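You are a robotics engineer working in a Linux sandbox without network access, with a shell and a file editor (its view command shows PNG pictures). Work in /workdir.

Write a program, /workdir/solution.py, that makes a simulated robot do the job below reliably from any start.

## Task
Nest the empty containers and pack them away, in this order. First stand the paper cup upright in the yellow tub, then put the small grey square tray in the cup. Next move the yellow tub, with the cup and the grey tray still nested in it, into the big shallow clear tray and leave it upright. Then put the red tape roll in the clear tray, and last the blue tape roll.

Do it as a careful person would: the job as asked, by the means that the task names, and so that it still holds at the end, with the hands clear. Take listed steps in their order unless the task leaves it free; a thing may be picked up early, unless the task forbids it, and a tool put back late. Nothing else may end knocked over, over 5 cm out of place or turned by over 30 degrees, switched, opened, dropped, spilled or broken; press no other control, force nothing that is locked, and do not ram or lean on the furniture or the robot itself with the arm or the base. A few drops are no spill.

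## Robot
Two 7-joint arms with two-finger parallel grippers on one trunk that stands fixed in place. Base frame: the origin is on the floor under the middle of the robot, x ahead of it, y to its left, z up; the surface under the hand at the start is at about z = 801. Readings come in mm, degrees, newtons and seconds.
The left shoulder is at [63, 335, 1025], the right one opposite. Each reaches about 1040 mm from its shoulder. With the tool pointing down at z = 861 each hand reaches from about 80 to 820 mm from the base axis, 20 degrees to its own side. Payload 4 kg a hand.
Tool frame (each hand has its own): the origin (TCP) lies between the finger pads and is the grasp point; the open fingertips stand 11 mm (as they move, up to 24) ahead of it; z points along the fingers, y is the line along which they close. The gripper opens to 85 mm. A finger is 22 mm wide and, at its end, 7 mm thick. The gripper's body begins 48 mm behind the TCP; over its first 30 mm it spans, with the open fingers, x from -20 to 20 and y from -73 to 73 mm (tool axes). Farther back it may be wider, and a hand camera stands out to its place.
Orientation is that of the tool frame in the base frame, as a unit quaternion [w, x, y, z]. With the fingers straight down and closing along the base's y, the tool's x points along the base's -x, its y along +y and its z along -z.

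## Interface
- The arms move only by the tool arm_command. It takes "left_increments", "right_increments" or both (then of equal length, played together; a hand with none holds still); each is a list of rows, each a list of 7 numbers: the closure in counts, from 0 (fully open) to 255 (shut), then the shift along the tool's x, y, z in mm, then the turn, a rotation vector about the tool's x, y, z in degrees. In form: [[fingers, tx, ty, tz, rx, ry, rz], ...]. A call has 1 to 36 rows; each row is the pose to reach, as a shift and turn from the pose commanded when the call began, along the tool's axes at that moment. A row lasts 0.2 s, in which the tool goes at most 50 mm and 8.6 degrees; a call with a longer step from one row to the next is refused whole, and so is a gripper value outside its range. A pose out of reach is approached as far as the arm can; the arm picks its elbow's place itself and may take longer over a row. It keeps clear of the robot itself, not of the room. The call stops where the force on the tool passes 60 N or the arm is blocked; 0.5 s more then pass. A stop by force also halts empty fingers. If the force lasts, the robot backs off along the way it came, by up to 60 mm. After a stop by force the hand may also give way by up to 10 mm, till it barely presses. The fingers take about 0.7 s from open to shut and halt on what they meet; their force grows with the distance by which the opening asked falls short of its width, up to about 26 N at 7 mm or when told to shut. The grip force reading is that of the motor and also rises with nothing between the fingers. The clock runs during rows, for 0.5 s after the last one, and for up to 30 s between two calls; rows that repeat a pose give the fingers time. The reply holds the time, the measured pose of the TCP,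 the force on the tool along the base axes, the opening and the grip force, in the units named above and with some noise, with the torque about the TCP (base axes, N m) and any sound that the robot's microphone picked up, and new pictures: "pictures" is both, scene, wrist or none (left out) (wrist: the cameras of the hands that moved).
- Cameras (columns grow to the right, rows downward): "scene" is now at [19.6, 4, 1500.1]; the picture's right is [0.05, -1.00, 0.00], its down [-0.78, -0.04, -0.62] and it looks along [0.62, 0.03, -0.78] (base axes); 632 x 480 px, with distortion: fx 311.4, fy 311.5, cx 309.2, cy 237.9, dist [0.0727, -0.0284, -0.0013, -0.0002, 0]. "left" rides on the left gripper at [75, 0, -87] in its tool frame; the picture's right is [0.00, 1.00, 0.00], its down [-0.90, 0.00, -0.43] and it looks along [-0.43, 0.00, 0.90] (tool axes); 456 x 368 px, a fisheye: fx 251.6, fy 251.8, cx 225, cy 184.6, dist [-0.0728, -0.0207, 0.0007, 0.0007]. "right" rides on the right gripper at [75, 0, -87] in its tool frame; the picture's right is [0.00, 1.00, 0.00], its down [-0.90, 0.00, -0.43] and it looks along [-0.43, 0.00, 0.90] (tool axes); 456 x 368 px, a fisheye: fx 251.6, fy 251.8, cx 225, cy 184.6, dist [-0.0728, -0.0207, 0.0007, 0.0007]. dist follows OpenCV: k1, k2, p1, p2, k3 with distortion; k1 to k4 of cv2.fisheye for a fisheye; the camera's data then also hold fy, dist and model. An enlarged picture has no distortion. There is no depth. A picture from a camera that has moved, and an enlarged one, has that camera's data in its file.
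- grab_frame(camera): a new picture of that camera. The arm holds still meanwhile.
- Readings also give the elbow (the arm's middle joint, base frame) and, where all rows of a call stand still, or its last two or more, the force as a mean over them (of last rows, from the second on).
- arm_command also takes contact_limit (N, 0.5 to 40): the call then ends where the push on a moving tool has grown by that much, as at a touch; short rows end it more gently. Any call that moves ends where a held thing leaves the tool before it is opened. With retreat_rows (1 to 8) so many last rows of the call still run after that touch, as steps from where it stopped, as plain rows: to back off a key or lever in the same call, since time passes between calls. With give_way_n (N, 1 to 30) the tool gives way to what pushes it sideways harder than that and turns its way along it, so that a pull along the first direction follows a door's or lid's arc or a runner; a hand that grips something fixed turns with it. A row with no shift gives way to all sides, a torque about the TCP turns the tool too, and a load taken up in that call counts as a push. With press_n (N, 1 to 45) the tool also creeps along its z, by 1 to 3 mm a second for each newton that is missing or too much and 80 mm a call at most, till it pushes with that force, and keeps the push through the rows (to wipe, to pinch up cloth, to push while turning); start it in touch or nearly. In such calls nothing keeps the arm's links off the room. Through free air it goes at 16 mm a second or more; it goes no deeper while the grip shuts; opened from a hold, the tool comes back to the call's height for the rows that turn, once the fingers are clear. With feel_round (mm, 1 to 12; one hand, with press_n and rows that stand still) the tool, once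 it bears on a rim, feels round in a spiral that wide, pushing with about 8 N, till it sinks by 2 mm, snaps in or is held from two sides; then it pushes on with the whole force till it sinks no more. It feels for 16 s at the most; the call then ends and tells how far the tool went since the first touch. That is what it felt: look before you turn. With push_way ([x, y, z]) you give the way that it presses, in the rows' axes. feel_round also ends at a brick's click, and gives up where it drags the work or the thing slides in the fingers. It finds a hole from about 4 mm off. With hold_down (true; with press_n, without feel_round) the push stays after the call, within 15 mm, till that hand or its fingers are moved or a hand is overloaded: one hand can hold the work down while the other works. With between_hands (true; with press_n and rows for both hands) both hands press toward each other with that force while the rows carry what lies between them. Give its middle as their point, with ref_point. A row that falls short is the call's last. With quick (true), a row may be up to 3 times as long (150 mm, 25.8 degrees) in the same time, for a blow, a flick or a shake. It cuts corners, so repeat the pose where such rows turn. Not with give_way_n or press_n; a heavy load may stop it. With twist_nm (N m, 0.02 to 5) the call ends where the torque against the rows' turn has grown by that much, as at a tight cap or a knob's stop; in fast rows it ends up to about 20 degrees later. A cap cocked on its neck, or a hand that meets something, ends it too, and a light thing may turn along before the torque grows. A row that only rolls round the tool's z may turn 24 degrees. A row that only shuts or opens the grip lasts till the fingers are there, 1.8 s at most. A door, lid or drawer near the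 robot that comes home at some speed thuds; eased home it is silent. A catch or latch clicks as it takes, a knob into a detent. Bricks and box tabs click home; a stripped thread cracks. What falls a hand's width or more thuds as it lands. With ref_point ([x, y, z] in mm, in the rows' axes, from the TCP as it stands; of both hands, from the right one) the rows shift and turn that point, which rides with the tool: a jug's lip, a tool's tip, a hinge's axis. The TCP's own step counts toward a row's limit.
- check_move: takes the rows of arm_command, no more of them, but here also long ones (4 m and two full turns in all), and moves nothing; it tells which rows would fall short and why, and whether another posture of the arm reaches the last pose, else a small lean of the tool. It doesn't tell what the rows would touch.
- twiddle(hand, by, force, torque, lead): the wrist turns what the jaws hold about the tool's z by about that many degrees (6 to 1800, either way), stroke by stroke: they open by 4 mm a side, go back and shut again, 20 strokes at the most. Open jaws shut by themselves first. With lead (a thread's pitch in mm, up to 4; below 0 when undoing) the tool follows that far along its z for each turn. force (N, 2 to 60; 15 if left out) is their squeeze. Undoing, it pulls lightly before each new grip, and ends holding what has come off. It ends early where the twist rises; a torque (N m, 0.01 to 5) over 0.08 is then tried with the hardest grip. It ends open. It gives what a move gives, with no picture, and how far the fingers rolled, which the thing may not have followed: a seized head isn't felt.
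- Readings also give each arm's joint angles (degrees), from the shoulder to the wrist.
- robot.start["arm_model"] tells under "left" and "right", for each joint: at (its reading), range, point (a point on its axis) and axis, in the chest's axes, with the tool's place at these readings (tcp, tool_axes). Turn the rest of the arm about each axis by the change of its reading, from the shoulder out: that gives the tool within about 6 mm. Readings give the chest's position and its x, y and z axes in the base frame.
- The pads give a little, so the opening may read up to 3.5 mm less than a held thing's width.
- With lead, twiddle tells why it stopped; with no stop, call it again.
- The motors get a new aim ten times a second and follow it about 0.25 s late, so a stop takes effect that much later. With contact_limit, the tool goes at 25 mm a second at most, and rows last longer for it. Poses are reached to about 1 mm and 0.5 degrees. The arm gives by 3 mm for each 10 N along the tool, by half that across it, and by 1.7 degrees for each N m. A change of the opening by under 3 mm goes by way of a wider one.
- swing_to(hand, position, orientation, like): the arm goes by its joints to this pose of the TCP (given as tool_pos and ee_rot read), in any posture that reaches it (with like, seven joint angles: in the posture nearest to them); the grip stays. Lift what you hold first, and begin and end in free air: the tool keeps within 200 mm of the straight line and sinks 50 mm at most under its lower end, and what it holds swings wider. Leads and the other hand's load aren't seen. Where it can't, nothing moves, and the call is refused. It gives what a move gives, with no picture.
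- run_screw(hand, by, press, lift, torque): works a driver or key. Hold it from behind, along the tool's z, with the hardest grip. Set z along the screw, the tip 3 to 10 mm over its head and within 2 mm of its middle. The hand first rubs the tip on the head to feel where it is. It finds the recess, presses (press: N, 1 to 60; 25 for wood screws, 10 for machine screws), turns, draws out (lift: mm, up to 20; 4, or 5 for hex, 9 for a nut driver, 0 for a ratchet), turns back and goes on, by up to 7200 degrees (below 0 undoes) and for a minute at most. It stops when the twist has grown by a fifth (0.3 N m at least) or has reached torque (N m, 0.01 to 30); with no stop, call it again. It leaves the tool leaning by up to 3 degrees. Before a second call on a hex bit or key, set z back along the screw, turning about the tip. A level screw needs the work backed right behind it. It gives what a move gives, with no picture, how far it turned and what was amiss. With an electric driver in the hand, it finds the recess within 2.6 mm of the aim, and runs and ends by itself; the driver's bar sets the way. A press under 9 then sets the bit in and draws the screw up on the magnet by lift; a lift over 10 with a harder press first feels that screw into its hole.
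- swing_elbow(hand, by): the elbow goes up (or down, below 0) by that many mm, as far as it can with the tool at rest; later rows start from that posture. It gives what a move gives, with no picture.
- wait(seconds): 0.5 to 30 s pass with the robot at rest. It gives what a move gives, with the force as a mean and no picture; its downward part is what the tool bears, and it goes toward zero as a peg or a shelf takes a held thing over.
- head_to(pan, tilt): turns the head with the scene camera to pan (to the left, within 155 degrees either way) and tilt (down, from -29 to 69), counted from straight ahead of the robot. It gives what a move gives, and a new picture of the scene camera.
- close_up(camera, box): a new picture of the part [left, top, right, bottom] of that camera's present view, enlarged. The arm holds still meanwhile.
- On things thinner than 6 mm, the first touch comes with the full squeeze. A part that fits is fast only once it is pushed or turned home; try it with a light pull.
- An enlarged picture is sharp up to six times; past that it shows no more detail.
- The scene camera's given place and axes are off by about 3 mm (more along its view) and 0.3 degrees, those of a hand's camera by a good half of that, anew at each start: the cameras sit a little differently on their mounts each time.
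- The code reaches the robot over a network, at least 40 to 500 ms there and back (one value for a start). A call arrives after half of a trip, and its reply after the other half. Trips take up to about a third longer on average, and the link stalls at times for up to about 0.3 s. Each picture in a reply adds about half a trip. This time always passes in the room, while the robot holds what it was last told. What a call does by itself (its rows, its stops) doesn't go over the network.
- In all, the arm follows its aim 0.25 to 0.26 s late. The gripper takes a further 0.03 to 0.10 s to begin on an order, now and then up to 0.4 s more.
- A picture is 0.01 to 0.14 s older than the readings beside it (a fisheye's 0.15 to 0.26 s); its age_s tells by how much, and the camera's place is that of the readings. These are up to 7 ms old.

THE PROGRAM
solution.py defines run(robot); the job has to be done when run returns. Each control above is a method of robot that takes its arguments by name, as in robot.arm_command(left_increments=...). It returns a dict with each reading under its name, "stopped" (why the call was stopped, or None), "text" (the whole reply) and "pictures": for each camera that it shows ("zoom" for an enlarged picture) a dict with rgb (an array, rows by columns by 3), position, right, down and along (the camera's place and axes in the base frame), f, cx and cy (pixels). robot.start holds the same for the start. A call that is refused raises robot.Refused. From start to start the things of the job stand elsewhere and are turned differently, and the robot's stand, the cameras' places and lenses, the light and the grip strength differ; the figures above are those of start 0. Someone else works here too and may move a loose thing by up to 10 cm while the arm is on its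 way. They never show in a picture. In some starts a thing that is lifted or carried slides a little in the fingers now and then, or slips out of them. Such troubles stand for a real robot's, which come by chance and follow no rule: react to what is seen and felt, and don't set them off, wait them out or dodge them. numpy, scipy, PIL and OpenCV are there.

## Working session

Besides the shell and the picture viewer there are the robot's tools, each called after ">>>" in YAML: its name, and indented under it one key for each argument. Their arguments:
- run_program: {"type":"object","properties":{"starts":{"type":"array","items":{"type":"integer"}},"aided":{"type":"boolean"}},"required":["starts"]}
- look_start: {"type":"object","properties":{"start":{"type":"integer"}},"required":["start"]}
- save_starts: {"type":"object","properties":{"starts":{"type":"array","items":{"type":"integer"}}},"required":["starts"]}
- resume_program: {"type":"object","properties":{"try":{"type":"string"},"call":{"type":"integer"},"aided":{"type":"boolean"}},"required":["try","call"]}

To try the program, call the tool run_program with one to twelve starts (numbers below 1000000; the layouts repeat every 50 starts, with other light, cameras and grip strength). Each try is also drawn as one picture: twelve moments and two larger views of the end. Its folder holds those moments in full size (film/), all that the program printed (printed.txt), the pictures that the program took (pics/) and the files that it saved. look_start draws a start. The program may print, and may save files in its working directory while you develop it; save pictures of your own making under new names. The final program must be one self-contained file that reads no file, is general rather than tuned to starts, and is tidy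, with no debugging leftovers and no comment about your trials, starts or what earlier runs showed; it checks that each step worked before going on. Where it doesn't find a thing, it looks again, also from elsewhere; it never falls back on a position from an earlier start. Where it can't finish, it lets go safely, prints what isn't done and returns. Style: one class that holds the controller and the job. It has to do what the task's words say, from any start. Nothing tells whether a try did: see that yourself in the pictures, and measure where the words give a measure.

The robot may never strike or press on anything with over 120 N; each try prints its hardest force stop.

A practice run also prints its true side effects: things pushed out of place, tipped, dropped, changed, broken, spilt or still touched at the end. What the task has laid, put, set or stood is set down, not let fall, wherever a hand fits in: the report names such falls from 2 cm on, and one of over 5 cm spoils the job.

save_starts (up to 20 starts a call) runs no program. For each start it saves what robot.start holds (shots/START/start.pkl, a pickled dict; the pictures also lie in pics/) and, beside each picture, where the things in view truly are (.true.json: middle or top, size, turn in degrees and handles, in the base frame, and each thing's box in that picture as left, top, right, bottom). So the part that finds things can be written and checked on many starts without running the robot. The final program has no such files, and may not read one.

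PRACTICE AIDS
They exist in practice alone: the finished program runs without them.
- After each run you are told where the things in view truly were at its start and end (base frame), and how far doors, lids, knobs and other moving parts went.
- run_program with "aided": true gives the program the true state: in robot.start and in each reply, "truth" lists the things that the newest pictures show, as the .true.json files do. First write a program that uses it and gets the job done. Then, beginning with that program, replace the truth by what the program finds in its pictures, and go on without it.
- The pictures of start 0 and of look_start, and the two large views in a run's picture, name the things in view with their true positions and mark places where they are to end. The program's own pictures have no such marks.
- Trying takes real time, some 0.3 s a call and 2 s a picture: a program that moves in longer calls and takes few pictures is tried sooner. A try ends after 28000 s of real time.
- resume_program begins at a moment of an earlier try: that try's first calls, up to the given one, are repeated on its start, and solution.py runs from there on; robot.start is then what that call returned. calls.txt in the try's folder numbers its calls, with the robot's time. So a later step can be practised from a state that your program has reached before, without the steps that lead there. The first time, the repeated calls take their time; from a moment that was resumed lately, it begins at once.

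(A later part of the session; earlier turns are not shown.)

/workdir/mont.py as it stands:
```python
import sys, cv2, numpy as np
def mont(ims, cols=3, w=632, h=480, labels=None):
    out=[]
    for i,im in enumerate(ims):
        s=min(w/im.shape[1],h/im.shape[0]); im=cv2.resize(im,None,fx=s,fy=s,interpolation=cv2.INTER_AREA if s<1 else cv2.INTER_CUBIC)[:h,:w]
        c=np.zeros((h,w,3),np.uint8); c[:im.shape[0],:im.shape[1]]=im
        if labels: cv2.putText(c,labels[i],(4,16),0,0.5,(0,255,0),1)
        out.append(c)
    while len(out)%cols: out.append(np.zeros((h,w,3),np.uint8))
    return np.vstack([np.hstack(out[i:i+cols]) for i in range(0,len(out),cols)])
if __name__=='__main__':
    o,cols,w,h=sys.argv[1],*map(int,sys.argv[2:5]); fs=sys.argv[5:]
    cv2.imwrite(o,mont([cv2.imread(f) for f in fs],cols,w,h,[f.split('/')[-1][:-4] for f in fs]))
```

View /workdir/tmp/a.png

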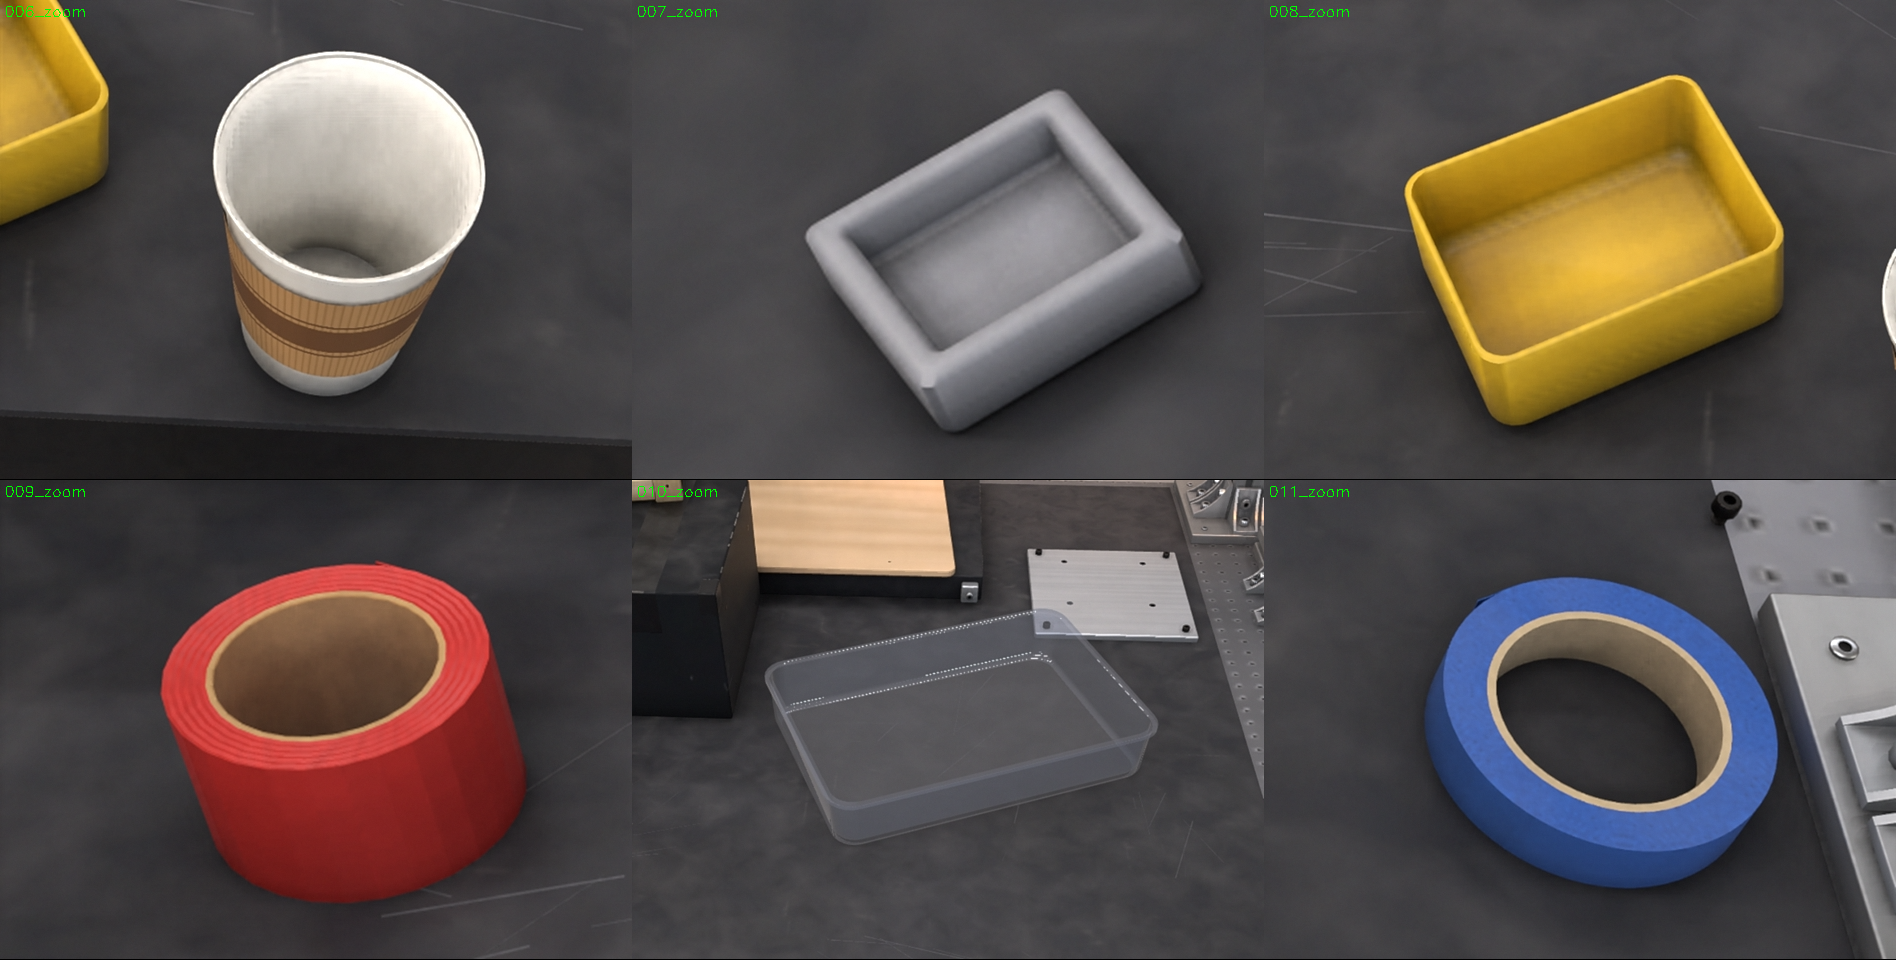

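View /workdir/tmp/b.png

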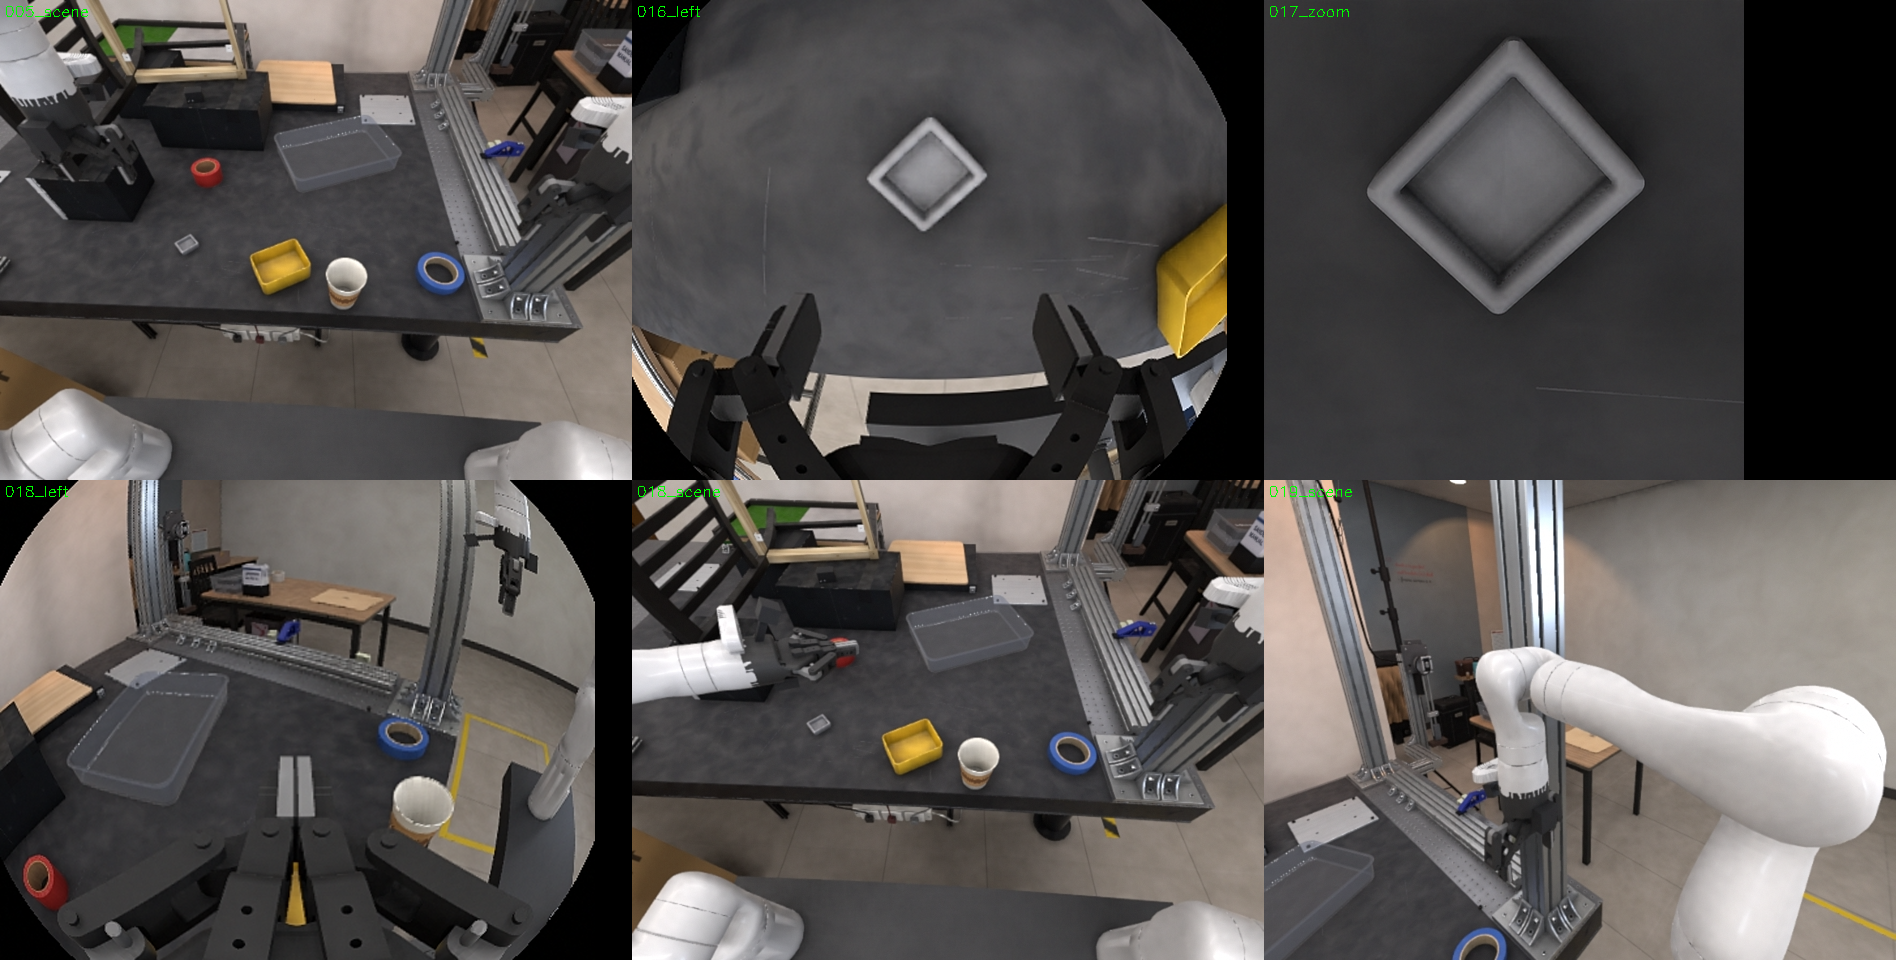

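```bash
cd /workdir && cat > lib.py <<'EOF'
import numpy as np, cv2, json, pickle
from scipy.spatial.transform import Rotation as Rot
from scipy.ndimage import map_coordinates
from scipy.optimize import least_squares
def load(path):
    p=json.load(open(path[:-4]+'.json'))
    for k in ('position','right','down','along','dist'):
        if k in p: p[k]=np.array(p[k],float)
    p['rgb']=cv2.imread(path)[...,::-1].copy(); return p
def project(p,P):
    c=(np.asarray(P,float)-p['position'])@np.array([p['right'],p['down'],p['along']]).T
    m=p.get('model'); k=p.get('dist')
    if m=='fisheye':
        r=np.hypot(c[...,0],c[...,1])+1e-9; t=np.arctan2(r,c[...,2]); t2=t*t
        g=t*(1+t2*(k[0]+t2*(k[1]+t2*(k[2]+t2*k[3]))))/r; x,y=c[...,0]*g,c[...,1]*g
    else:
        x,y=c[...,0]/c[...,2],c[...,1]/c[...,2]
        if k is not None:
            r2=x*x+y*y; g=1+r2*(k[0]+r2*(k[1]+r2*k[4]))
            x,y=x*g+2*k[2]*x*y+k[3]*(r2+2*x*x), y*g+k[2]*(r2+2*y*y)+2*k[3]*x*y
    return np.stack([p['cx']+p['f']*x,p['cy']+p.get('fy',p['f'])*y],-1)
def ray(p,uv):
    uv=np.asarray(uv,float).reshape(-1,1,2); K=np.array([[p['f'],0,p['cx']],[0,p.get('fy',p['f']),p['cy']],[0,0,1]])
    if p.get('model')=='fisheye': xy=cv2.fisheye.undistortPoints(uv,K,p['dist'])
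    else: xy=cv2.undistortPoints(uv,K,p.get('dist',np.zeros(5)))
    xy=xy.reshape(-1,2); return xy[:,:1]*p['right']+xy[:,1:]*p['down']+p['along']
def onplane(p,uv,z):
    d=ray(p,uv); return p['position']+d*((z-p['position'][2])/d[:,2:])
def ring(a,b,r,z,n=64):
    t=np.linspace(0,2*np.pi,n,endpoint=False)+np.pi/n; c,s=np.cos(t),np.sin(t)
    return np.stack([np.sign(c)*(a-r)+r*c,np.sign(s)*(b-r)+r*s,np.full(n,z)],1)
def Rz(a): return Rot.from_euler('z',a,degrees=True).as_matrix()
def draw(im,p,P,col=(0,255,0),s=1):
    uv=(project(p,P)+0.5)*s-0.5; cv2.polylines(im,[np.round(uv*16).astype(np.int32)],True,col,1,cv2.LINE_AA,4)
EOF
cat > tmp/meas.py <<'EOF'
import sys; sys.path.insert(0,'/workdir')
from lib import *
d='runs/003_start0/pics/'
def circ(p,uv,z):
    P=onplane(p,uv,z)[:,:2]; r=least_squares(lambda x:np.linalg.norm(P-x[:2],axis=1)-x[2],[*P.mean(0),40]); return r.x.round(1),np.abs(r.fun).max().round(2)
p=load(d+'006_zoom.png')
print('cup rim',circ(p,[(214,160),(340,51),(485,175),(375,286),(250,80),(440,85)],912))
print('cup foot',circ(p,[(245,340),(270,375),(330,396),(380,378)],801))
print('cup floor',circ(p,[(290,254),(325,247),(360,256),(383,273)],809))
p=load(d+'009_zoom.png');o=np.array([0,480])
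print('red out',circ(p,np.array([(162,690),(375,564),(490,640),(300,770),(230,600),(440,722)])-o,849))
print('red in',circ(p,np.array([(213,680),(350,596),(439,650),(300,736)])-o,849))
print('red foot',circ(p,np.array([(220,860),(340,903),(470,862),(525,785)])-o,801))
p=load(d+'011_zoom.png');o=np.array([1264,480])
print('blue out',circ(p,np.array([(1443,680),(1570,577),(1777,745),(1650,851),(1700,622)])-o,826))
print('blue in',circ(p,np.array([(1496,690),(1585,617),(1724,735),(1640,804)])-o,826))
print('blue foot',circ(p,np.array([(1425,725),(1500,842),(1625,888),(1720,860)])-o,801))
p=load(d+'017_zoom.png');o=np.array([1264,0])
P=onplane(p,np.array([(1513,37),(1645,183),(1498,314),(1367,191)])-o,815);print(P.mean(0),np.linalg.norm(P-np.roll(P,2,0),axis=1),np.linalg.norm(P-np.roll(P,1,0),axis=1))
P=onplane(p,np.array([(1512,73),(1615,184),(1500,289),(1398,189)])-o,816);print(P.mean(0),np.linalg.norm(P-np.roll(P,1,0),axis=1))
p=load(d+'010_zoom.png'); im=cv2.resize(p['rgb'][...,::-1],None,fx=3,fy=3,interpolation=cv2.INTER_CUBIC)
im=np.clip((im.astype(float)-40)*2.5,0,255).astype(np.uint8)
for r in [ring(185,130,25,62),ring(175,120,20,0)]: draw(im,p,r@Rz(113).T+[946,-34,801],s=3)
cv2.imwrite('tmp/a.png',im[300:1200,300:1700])
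p=load(d+'005_scene.png')
print('plate',onplane(p,[(463,255),(483,321),(580,327)],816).round(),'post',onplane(p,[(497,258),(507,287),(545,290)],860).round())
print('box1',onplane(p,[(67,219),(134,221),(155,180)],801).round(),'box2',onplane(p,[(160,147),(264,150)],801).round())
print('edge',onplane(p,[(0,302),(480,322)],801).round(), 'strip',onplane(p,[(455,245),(415,110)],801).round(),'rail',onplane(p,[(495,250),(440,100)],801).round())
EOF
python3 tmp/meas.py
cat > solution.py <<'EOF'
import numpy as np, cv2, pickle, time, os
from scipy.spatial.transform import Rotation as Rot
def proj(p, P):
    d=np.asarray(P,float)-p['position']; c=np.array([d@p['right'],d@p['down'],d@p['along']])
    x,y=c[0]/c[2],c[1]/c[2]; k=p['dist']; r2=x*x+y*y; g=1+k[0]*r2+k[1]*r2*r2
    return p['cx']+p['f']*x*g, p['cy']+p['f']*y*g, c[2]
def pose(r,h):
    q=r[h+'_ee_rot']; return np.array(r[h+'_tool_pos']), Rot.from_quat([q[1],q[2],q[3],q[0]]).as_matrix()
def rows(r,h,p,R,g):
    p0,R0=pose(r,h); t=R0.T@(np.array(p)-p0); w=np.degrees(Rot.from_matrix(R0.T@R).as_rotvec())
    n=int(max(np.linalg.norm(t)/45,np.linalg.norm(w)/8))+1
    return [[g]+list(t*k/n)+list(w*k/n) for k in range(1,n+1)]
def T(l,az=0,roll=0):
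    return Rot.from_euler('z',az,degrees=True).as_matrix()@Rot.from_euler('y',-l,degrees=True).as_matrix()@np.diag([1.,-1,-1])@Rot.from_euler('z',roll,degrees=True).as_matrix()
def run(robot):
    s=robot.start; p=s['pictures']['scene']; st={'r':s}
    def mv(h,P,R,g=0,**k):
        t=time.time()
        r=robot.arm_command(**{h+'_increments':rows(st['r'],h,P,R,g)},**k); st['r']=r
        P1,R1=pose(r,h); S=np.array([60,330 if h=='left' else -330,1025]); W=P1-309.5*R1[:,2]; u=(W-S)/np.linalg.norm(W-S)
        up=np.array([0,0,1.])-u*u[2]; up/=np.linalg.norm(up); e=np.array(r[h+'_elbow'])-S
        print(h,P,'err',(P1-P).round(1),np.degrees(Rot.from_matrix(R.T@R1).magnitude()).round(1),'q',r[h+'_joint angles'],'el',r[h+'_elbow'],'swivel',np.degrees(np.arctan2(e@np.cross(up,u),e@up)).round(),'d',np.linalg.norm(W-S).round(),'w',g,r[h+'_gripper_width'],r['stopped'],r['time_s'],round(time.time()-t,1))
    def zoom(P,sz):
        u,v,d=proj(p,P); h=sz*p['f']/d
        robot.close_up(camera='scene',box=[int(u-h*1.3),int(v-h),int(u+h*1.3),int(v+h)])
    mv('left',[400,350,1150],T(0,-90)); mv('left',[400,350,1150],T(0,0))
    mv('right',[330,-250,1150],T(0,90)); mv('right',[330,-250,1150],T(0,0))
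    for g in (40,80,120,160,200,230,255,0): mv('right',[330,-250,1150],T(0,0),g)
    for P,l,az in [([470,-250,1000],0,0),([470,-250,900],30,10),([470,-250,900],45,10),([470,-250,1000],45,10),([700,-200,1000],45,10),([900,-150,950],45,10),([960,-50,950],45,20),([460,100,1000],45,20),([460,100,1000],45,80),([460,100,1000],45,0),([460,100,1000],0,0),([330,-250,1150],0,0)]:
        mv('right',P,T(l,az))
    # profile
    P=np.array([450,100,1100.]); v=P+[0,100,0]-p['position']; v/=np.linalg.norm(v)
    z=np.array([0.2,-1,-0.3]); z-=v*(z@v); z/=np.linalg.norm(z)
    R=np.stack([np.cross(-v,z),-v,z],1)
    mv('left',list(P),R,240); robot.wait(seconds=0.5); zoom(P-R[:,2]*100,130); r=robot.wait(seconds=0.5); print(r['left_tool_pos'],r['left_ee_rot'])
    R=np.stack([v,np.cross(z,v),z],1)
    mv('left',list(P),R,240); robot.wait(seconds=0.5); zoom(P-R[:,2]*100,130); zoom(P-R[:,2]*40,75); r=robot.wait(seconds=0.5); print(r['left_tool_pos'],r['left_ee_rot'])
    mv('left',list(P),R,110); robot.wait(seconds=0.5); zoom(P-R[:,2]*40,75); r=robot.wait(seconds=0.5); print(r['left_tool_pos'],r['left_ee_rot'])
EOF
```

```text
cup rim (array([390.3, -59.1,  45.3]), np.float64(0.62))
cup foot (array([390.9, -59.5,  30.3]), np.float64(0.05))
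cup floor (array([390.4, -60.6,  27.3]), np.float64(0.03))
red out (array([815.8, 380.6,  44.3]), np.float64(0.71))
red in (array([815.5, 380.8,  30.5]), np.float64(0.19))
red foot (array([816.6, 382.1,  45.1]), np.float64(0.14))
blue out (array([ 471.1, -305.9,   55.7]), np.float64(0.21))
blue in (array([ 471.3, -306.3,   38.1]), np.float64(0.06))
blue foot (array([ 472.4, -307.7,   56.9]), np.float64(0.26))
[527.83500467 374.37416892 815.        ] [71.78306969 70.67002216 71.78306969 70.67002216] [51.9786193  48.49397587 52.4422923  48.41123465]
[528.08105188 374.21138229 816.        ] [40.01762105 37.53700381 40.93910426 37.97493538]
plate [[ 529. -378.  816.]
 [ 344. -375.  816.]
 [ 344. -581.  816.]] post [[ 491. -433.  860.]
 [ 410. -429.  860.]
 [ 407. -509.  860.]]
box1 [[611. 743. 801.]
 [614. 551. 801.]
 [796. 555. 801.]] box2 [[974. 599. 801.]
 [982. 220. 801.]]
edge [[ 344.  757.  801.]
 [ 349. -376.  801.]] strip [[ 574. -374.  801.]
 [1281. -372.  801.]] rail [[ 562. -476.  801.]
 [1363. -489.  801.]]
```

View /workdir/tmp/a.png

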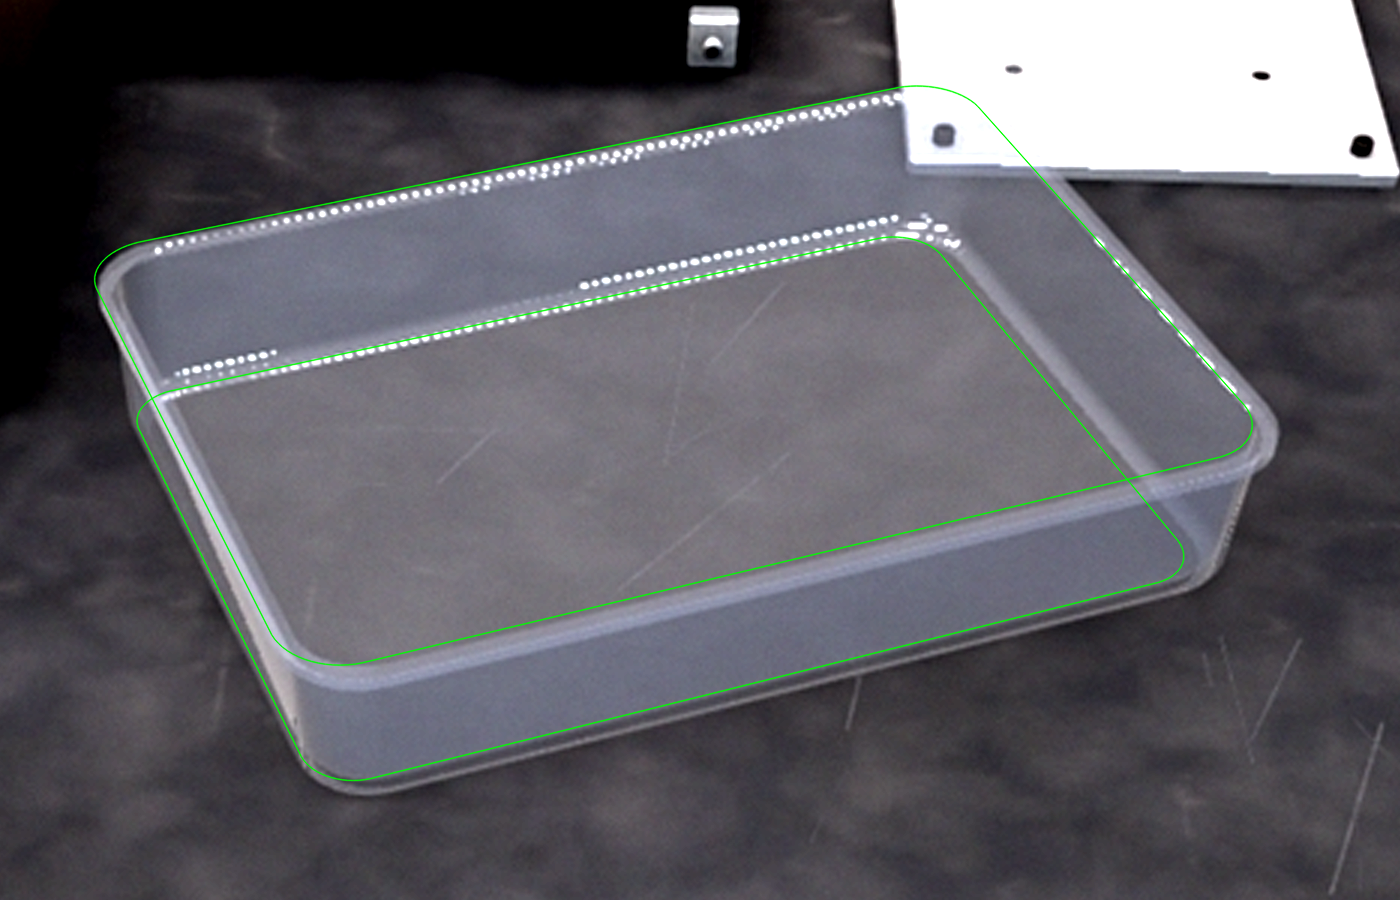

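>>> run_program:
  starts: [0]
  aided: true

```text
start 0: the program ran to its end; ended at 80 s after 37 calls; force stops 0; side effects: none; picture: runs/004_start0/film.png
truly, at the start (base frame, mm): paper cup middle [391.0, -54.0, 858.0], turned 94.0 degrees; count tub top [460.0, 106.0, 805.0], turned -61.0 degrees; bracket tray middle [532.0, 377.0, 809.0], turned 44.0 degrees; yellow parts tub middle [460.0, 106.0, 829.0], turned -61.0 degrees; tub tray top [946.0, -34.0, 805.0], turned 113.0 degrees; tape roll middle [820.0, 390.0, 825.0], turned 71.0 degrees; clear top tray middle [946.0, -34.0, 832.0], turned 113.0 degrees; masking tape middle [472.0, -302.0, 814.0], turned 129.0 degrees
truly, at the end (base frame, mm): paper cup middle [391.0, -54.0, 858.0], turned 94.0 degrees; count tub top [460.0, 106.0, 805.0], turned -61.0 degrees; bracket tray middle [532.0, 377.0, 809.0], turned 44.0 degrees; yellow parts tub middle [460.0, 106.0, 829.0], turned -61.0 degrees; tub tray top [946.0, -34.0, 805.0], turned 113.0 degrees; tape roll middle [820.0, 390.0, 825.0], turned 71.0 degrees; clear top tray middle [946.0, -34.0, 832.0], turned 113.0 degrees; masking tape middle [472.0, -302.0, 814.0], turned 129.0 degrees
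9 q [-7.9, 17.1, -23.4, 145.0, -20.7, -23.7, 20.0] el [177.1, -352.5, 1425.1] swivel -9.0 d 240.0 w 0 85.1 None 31.7 1.0
right [470, -250, 1000] err [ 0.7  0.9 -1.1] 0.1 q [-11.0, -1.9, -22.2, 138.0, -16.6, -1.3, 15.3] el [42.5, -331.8, 1446.2] swivel 0.0 d 278.0 w 0 85.1 None 33.2 1.3
right [700, -200, 1000] err [-0.4  1.2  1. ] 0.3 q [29.9, 26.4, 25.2, 101.4, -49.4, 13.3, 43.1] el [227.9, -242.2, 1400.8] swivel 11.0 d 477.0 w 0 85.1 None 36.5 1.8
right [900, -150, 950] err [-0.4 -1.9  0.1] 0.1 q [26.2, 56.9, 35.1, 55.4, -47.4, 32.2, 24.4] el [383.1, -177.2, 1251.3] swivel 29.0 d 655.0 w 0 85.1 None 38.5 1.1
right [960, -50, 950] err [-1.1 -2.9  0.3] 0.6 q [17.3, 77.4, 41.2, 2.3, -43.9, 55.7, 4.5] el [454.6, -214.5, 1112.1] swivel -10.0 d 735.0 w 0 85.1 None 41.1 1.8
right [460, 100, 1000] err [-3.   1.1  1.9] 0.1 q [105.8, 33.9, 66.4, 107.8, -23.3, 17.6, -15.1] el [3.8, -99.1, 1369.6] swivel 34.0 d 449.0 w 0 85.1 None 46.7 3.3
right [460, 100, 1000] err [ 2.7 -1.3 -1.8] 0.2 q [2.8, 30.1, -40.0, 102.3, -31.4, 23.9, 72.2] el [265.6, -327.2, 1388.5] swivel -22.0 d 463.0 w 0 85.1 None 50.5 2.5
right [460, 100, 1000] err [-1.6  2.4  9. ] 80.4 q [-11.3, 42.6, -71.5, 101.9, 35.3, 24.4, 13.9] el [333.7, -394.5, 1339.0] swivel -46.0 d 464.0 w 0 85.1 stopped in row 1 (right hand): the arm was blocked (upper arm on something outside); the commanded pose is now the measured one 55.3 2.8
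right [460, 100, 1000] err [ 0.1 -0.1  1.6] 0.4 q [34.9, 43.8, -29.1, 54.4, 19.8, 86.0, -58.6] el [298.1, -169.2, 1332.3] swivel -23.0 d 654.0 w 0 85.1 None 58.6 2.4
right [330, -250, 1150] err [-1.5 -0.2 -2.1] 0.4 q [-9.8, -4.5, -23.0, 91.7, -2.0, 92.3, -13.3] el [23.2, -328.0, 1441.9] swivel 3.0 d 515.0 w 0 85.1 None 61.4 1.6
left [np.float64(450.0), np.float64(100.0), np.float64(1100.0)] err [0.3 0.  1.1] 0.4 q [4.9, 18.9, 19.7, 121.1, -81.4, 84.6, 97.3] el [195.8, 322.3, 1423.9] swivel -6.0 d 376.0 w 240 5.5 None 64.5 2.5
[450.2, 100.0, 1100.9] [0.525, 0.757, -0.254, 0.296]
left [np.float64(450.0), np.float64(100.0), np.float64(1100.0)] err [-0.6 -0.1 -0.9] 0.5 q [6.9, 19.7, 22.5, 121.4, -81.8, 86.3, 7.6] el [206.3, 320.7, 1420.0] swivel -7.0 d 375.0 w 240 5.5 None 71.2 2.6
[449.5, 100.0, 1099.3] [0.583, 0.712, 0.355, -0.167]
left [np.float64(450.0), np.float64(100.0), np.float64(1100.0)] err [-0.6  0.1 -0.5] 0.3 q [6.9, 19.5, 22.5, 121.3, -81.7, 86.0, 7.9] el [202.2, 317.9, 1423.8] swivel -7.0 d 375.0 w 110 48.7 None 76.8 0.9
[449.4, 100.1, 1099.6] [0.582, 0.714, 0.353, -0.163]
```

```bash
cd /workdir && head -16 runs/004_start0/printed.txt; ls runs/004_start0/pics; python3 mont.py tmp/a.png 2 948 720 runs/004_start0/pics/*zoom.png
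```

```text
left [400, 350, 1150] err [-0.5  1.3 -0.4] 0.3 q [12.8, 3.1, 18.2, 84.4, -1.3, 92.6, 95.3] el [87.9, 330.2, 1448.1] swivel -0.0 d 551.0 w 0 85.2 None 3.1 2.0
left [400, 350, 1150] err [ 0.  -1.5  0.4] 0.4 q [15.3, 3.4, 20.0, 84.1, -0.8, 92.9, 4.5] el [87.1, 326.0, 1444.8] swivel -1.0 d 553.0 w 0 85.2 None 6.5 1.7
right [330, -250, 1150] err [ 0.1 -0.3  0.5] 0.3 q [25.6, -4.7, 8.4, 91.8, 0.7, 92.8, 72.6] el [30.6, -345.3, 1445.6] swivel -1.0 d 518.0 w 0 85.4 None 9.8 2.1
right [330, -250, 1150] err [-0.6  0.2 -0.4] 0.5 q [19.3, -4.4, 2.9, 91.7, 0.0, 92.8, -16.1] el [31.7, -342.9, 1445.1] swivel -1.0 d 518.0 w 0 85.4 None 13.1 1.8
right [330, -250, 1150] err [ 0.5  0.6 -0.2] 0.5 q [19.6, -4.6, 2.5, 91.8, 0.6, 92.5, -17.1] el [31.4, -344.6, 1444.9] swivel -1.0 d 517.0 w 40 72.4 None 14.2 1.1
right [330, -250, 1150] err [-0.1 -0.8 -0.3] 0.3 q [19.2, -4.5, 3.0, 91.7, 0.0, 92.9, -16.3] el [32.4, -345.8, 1443.5] swivel -2.0 d 518.0 w 80 58.6 None 15.8 0.9
right [330, -250, 1150] err [ 0.4  0.2 -0.3] 0.3 q [19.5, -4.5, 2.7, 91.8, 0.4, 92.6, -16.6] el [32.4, -345.8, 1443.5] swivel -2.0 d 518.0 w 120 45.5 None 17.4 0.8
right [330, -250, 1150] err [-0.5  0.4  0.7] 0.3 q [19.5, -4.6, 2.6, 91.7, 0.4, 92.8, -16.6] el [28.7, -345.7, 1444.1] swivel -1.0 d 518.0 w 160 32.6 None 19.0 0.8
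right [330, -250, 1150] err [ 0.7 -0.4  0.2] 0.4 q [19.3, -4.5, 2.7, 91.7, 0.4, 92.7, -16.9] el [33.4, -345.4, 1442.5] swivel -2.0 d 518.0 w 200 18.2 None 20.6 1.2
right [330, -250, 1150] err [-0.6 -0.6 -0.7] 0.4 q [19.1, -4.6, 3.0, 91.9, -0.2, 92.7, -16.1] el [31.1, -347.1, 1445.2] swivel -2.0 d 517.0 w 230 8.7 None 22.3 0.8
right [330, -250, 1150] err [-0.3  0.6  0.1] 0.2 q [19.4, -4.4, 2.6, 91.6, 0.3, 93.0, -16.7] el [38.2, -348.1, 1443.5] swivel -3.0 d 518.0 w 255 0.1 None 23.9 0.9
right [330, -250, 1150] err [ 0.3 -0.2  0.4] 0.2 q [19.3, -4.3, 2.7, 91.5, 0.3, 93.0, -16.5] el [32.4, -346.9, 1442.8] swivel -2.0 d 519.0 w 0 85.1 None 25.5 0.8
right [470, -250, 1000] err [-0.2  1.6 -0.5] 0.4 q [17.2, 17.3, 8.4, 94.7, -3.0, 68.2, -8.0] el [182.5, -293.2, 1424.8] swivel 3.0 d 505.0 w 0 85.1 None 27.6 1.4
right [470, -250, 900] err [ 1.1 -0.2  1. ] 0.4 q [14.5, 13.1, 3.6, 135.0, -2.0, 1.6, 0.8] el [155.6, -310.8, 1434.5] swivel -0.0 d 299.0 w 0 85.1 None 29.7 1.1
right [470, -250, 900] err [-0.2 -1.3  0.6] 3.9 q [-7.9, 17.1, -23.4, 145.0, -20.7, -23.7, 20.0] el [177.1, -352.5, 1425.1] swivel -9.0 d 240.0 w 0 85.1 None 31.7 1.0
right [470, -250, 1000] err [ 0.7  0.9 -1.1] 0.1 q [-11.0, -1.9, -22.2, 138.0, -16.6, -1.3, 15.3] el [42.5, -331.8, 1446.2] swivel 0.0 d 278.0 w 0 85.1 None 33.2 1.3
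000_left.json
000_left.png
000_right.json
000_right.png
000_scene.json
000_scene.png
036_zoom.json
036_zoom.png
041_zoom.json
041_zoom.png
043_zoom.json
043_zoom.png
048_zoom.json
048_zoom.png
```

View /workdir/tmp/a.png

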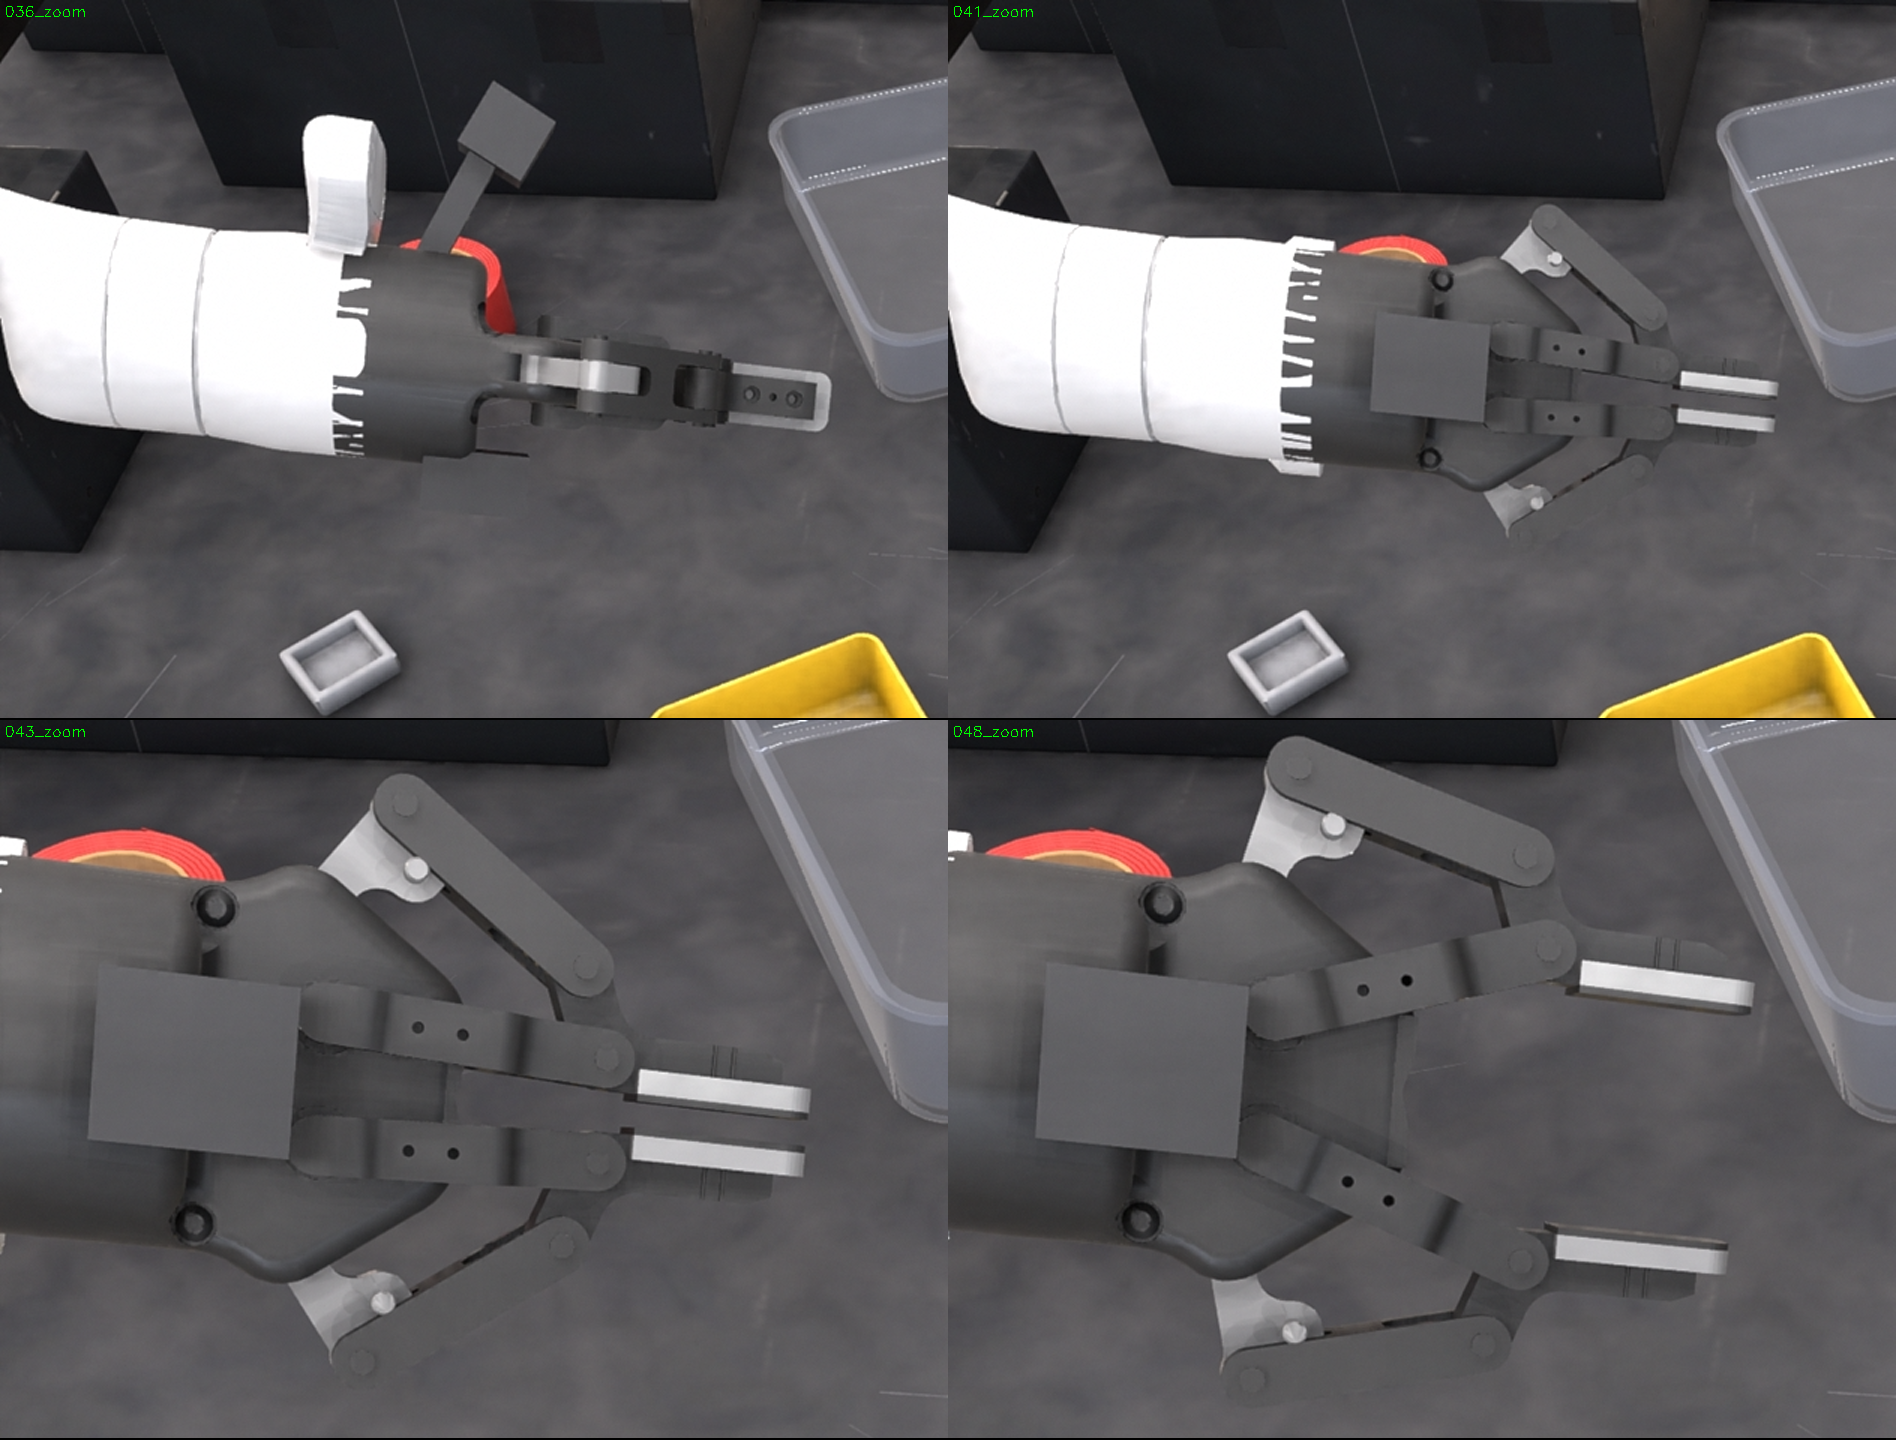

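```bash
cd /workdir && cat > tmp/g.py <<'EOF'
import sys; sys.path.insert(0,'/workdir')
from lib import *
d='runs/004_start0/pics/'
out=[]
for f,P,q,ax,(z0,z1),(a0,a1),s in [('036',[450.2,100,1100.9],[0.525,0.757,-0.254,0.296],0,(-270,40),(-70,110),4),('043',[449.5,100,1099.3],[0.583,0.712,0.355,-0.167],1,(-120,35),(-15,75),8)]:
    p=load(d+f+'_zoom.png'); R=Rot.from_quat(q[1:]+q[:1]).as_matrix()
    zz,aa=np.meshgrid(np.arange(z0,z1,1/s),np.arange(a0,a1,1/s))
    uv=project(p,np.array(P)+zz[...,None]*R[:,2]+aa[...,None]*R[:,ax]).astype(np.float32)
    im=cv2.remap(p['rgb'][...,::-1].copy(),uv,None,cv2.INTER_CUBIC); im=np.clip((im.astype(float)-30)*2,0,255).astype(np.uint8)
    o=im.copy()
    for z in range(z0,z1,10):
        cv2.line(o,((z-z0)*s,0),((z-z0)*s,2000),(0,255,0) if z%50 else (0,0,255),1)
    for a in range(-70,a1,10):
        cv2.line(o,(0,(a-a0)*s),(2000,(a-a0)*s),(0,255,0) if a%50 else (0,0,255),1)
    im=cv2.addWeighted(im,.7,o,.3,0)
    for z in range(z0,z1,10): cv2.putText(im,str(z),((z-z0)*s,12),0,.35,(0,255,255))
    for a in range(-70,a1,10): cv2.putText(im,str(a),(0,(a-a0)*s),0,.35,(0,255,255))
    out.append(im)
cv2.imwrite('tmp/a.png',np.vstack(out))
EOF
python3 tmp/g.py
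```

```text
(no output)
```

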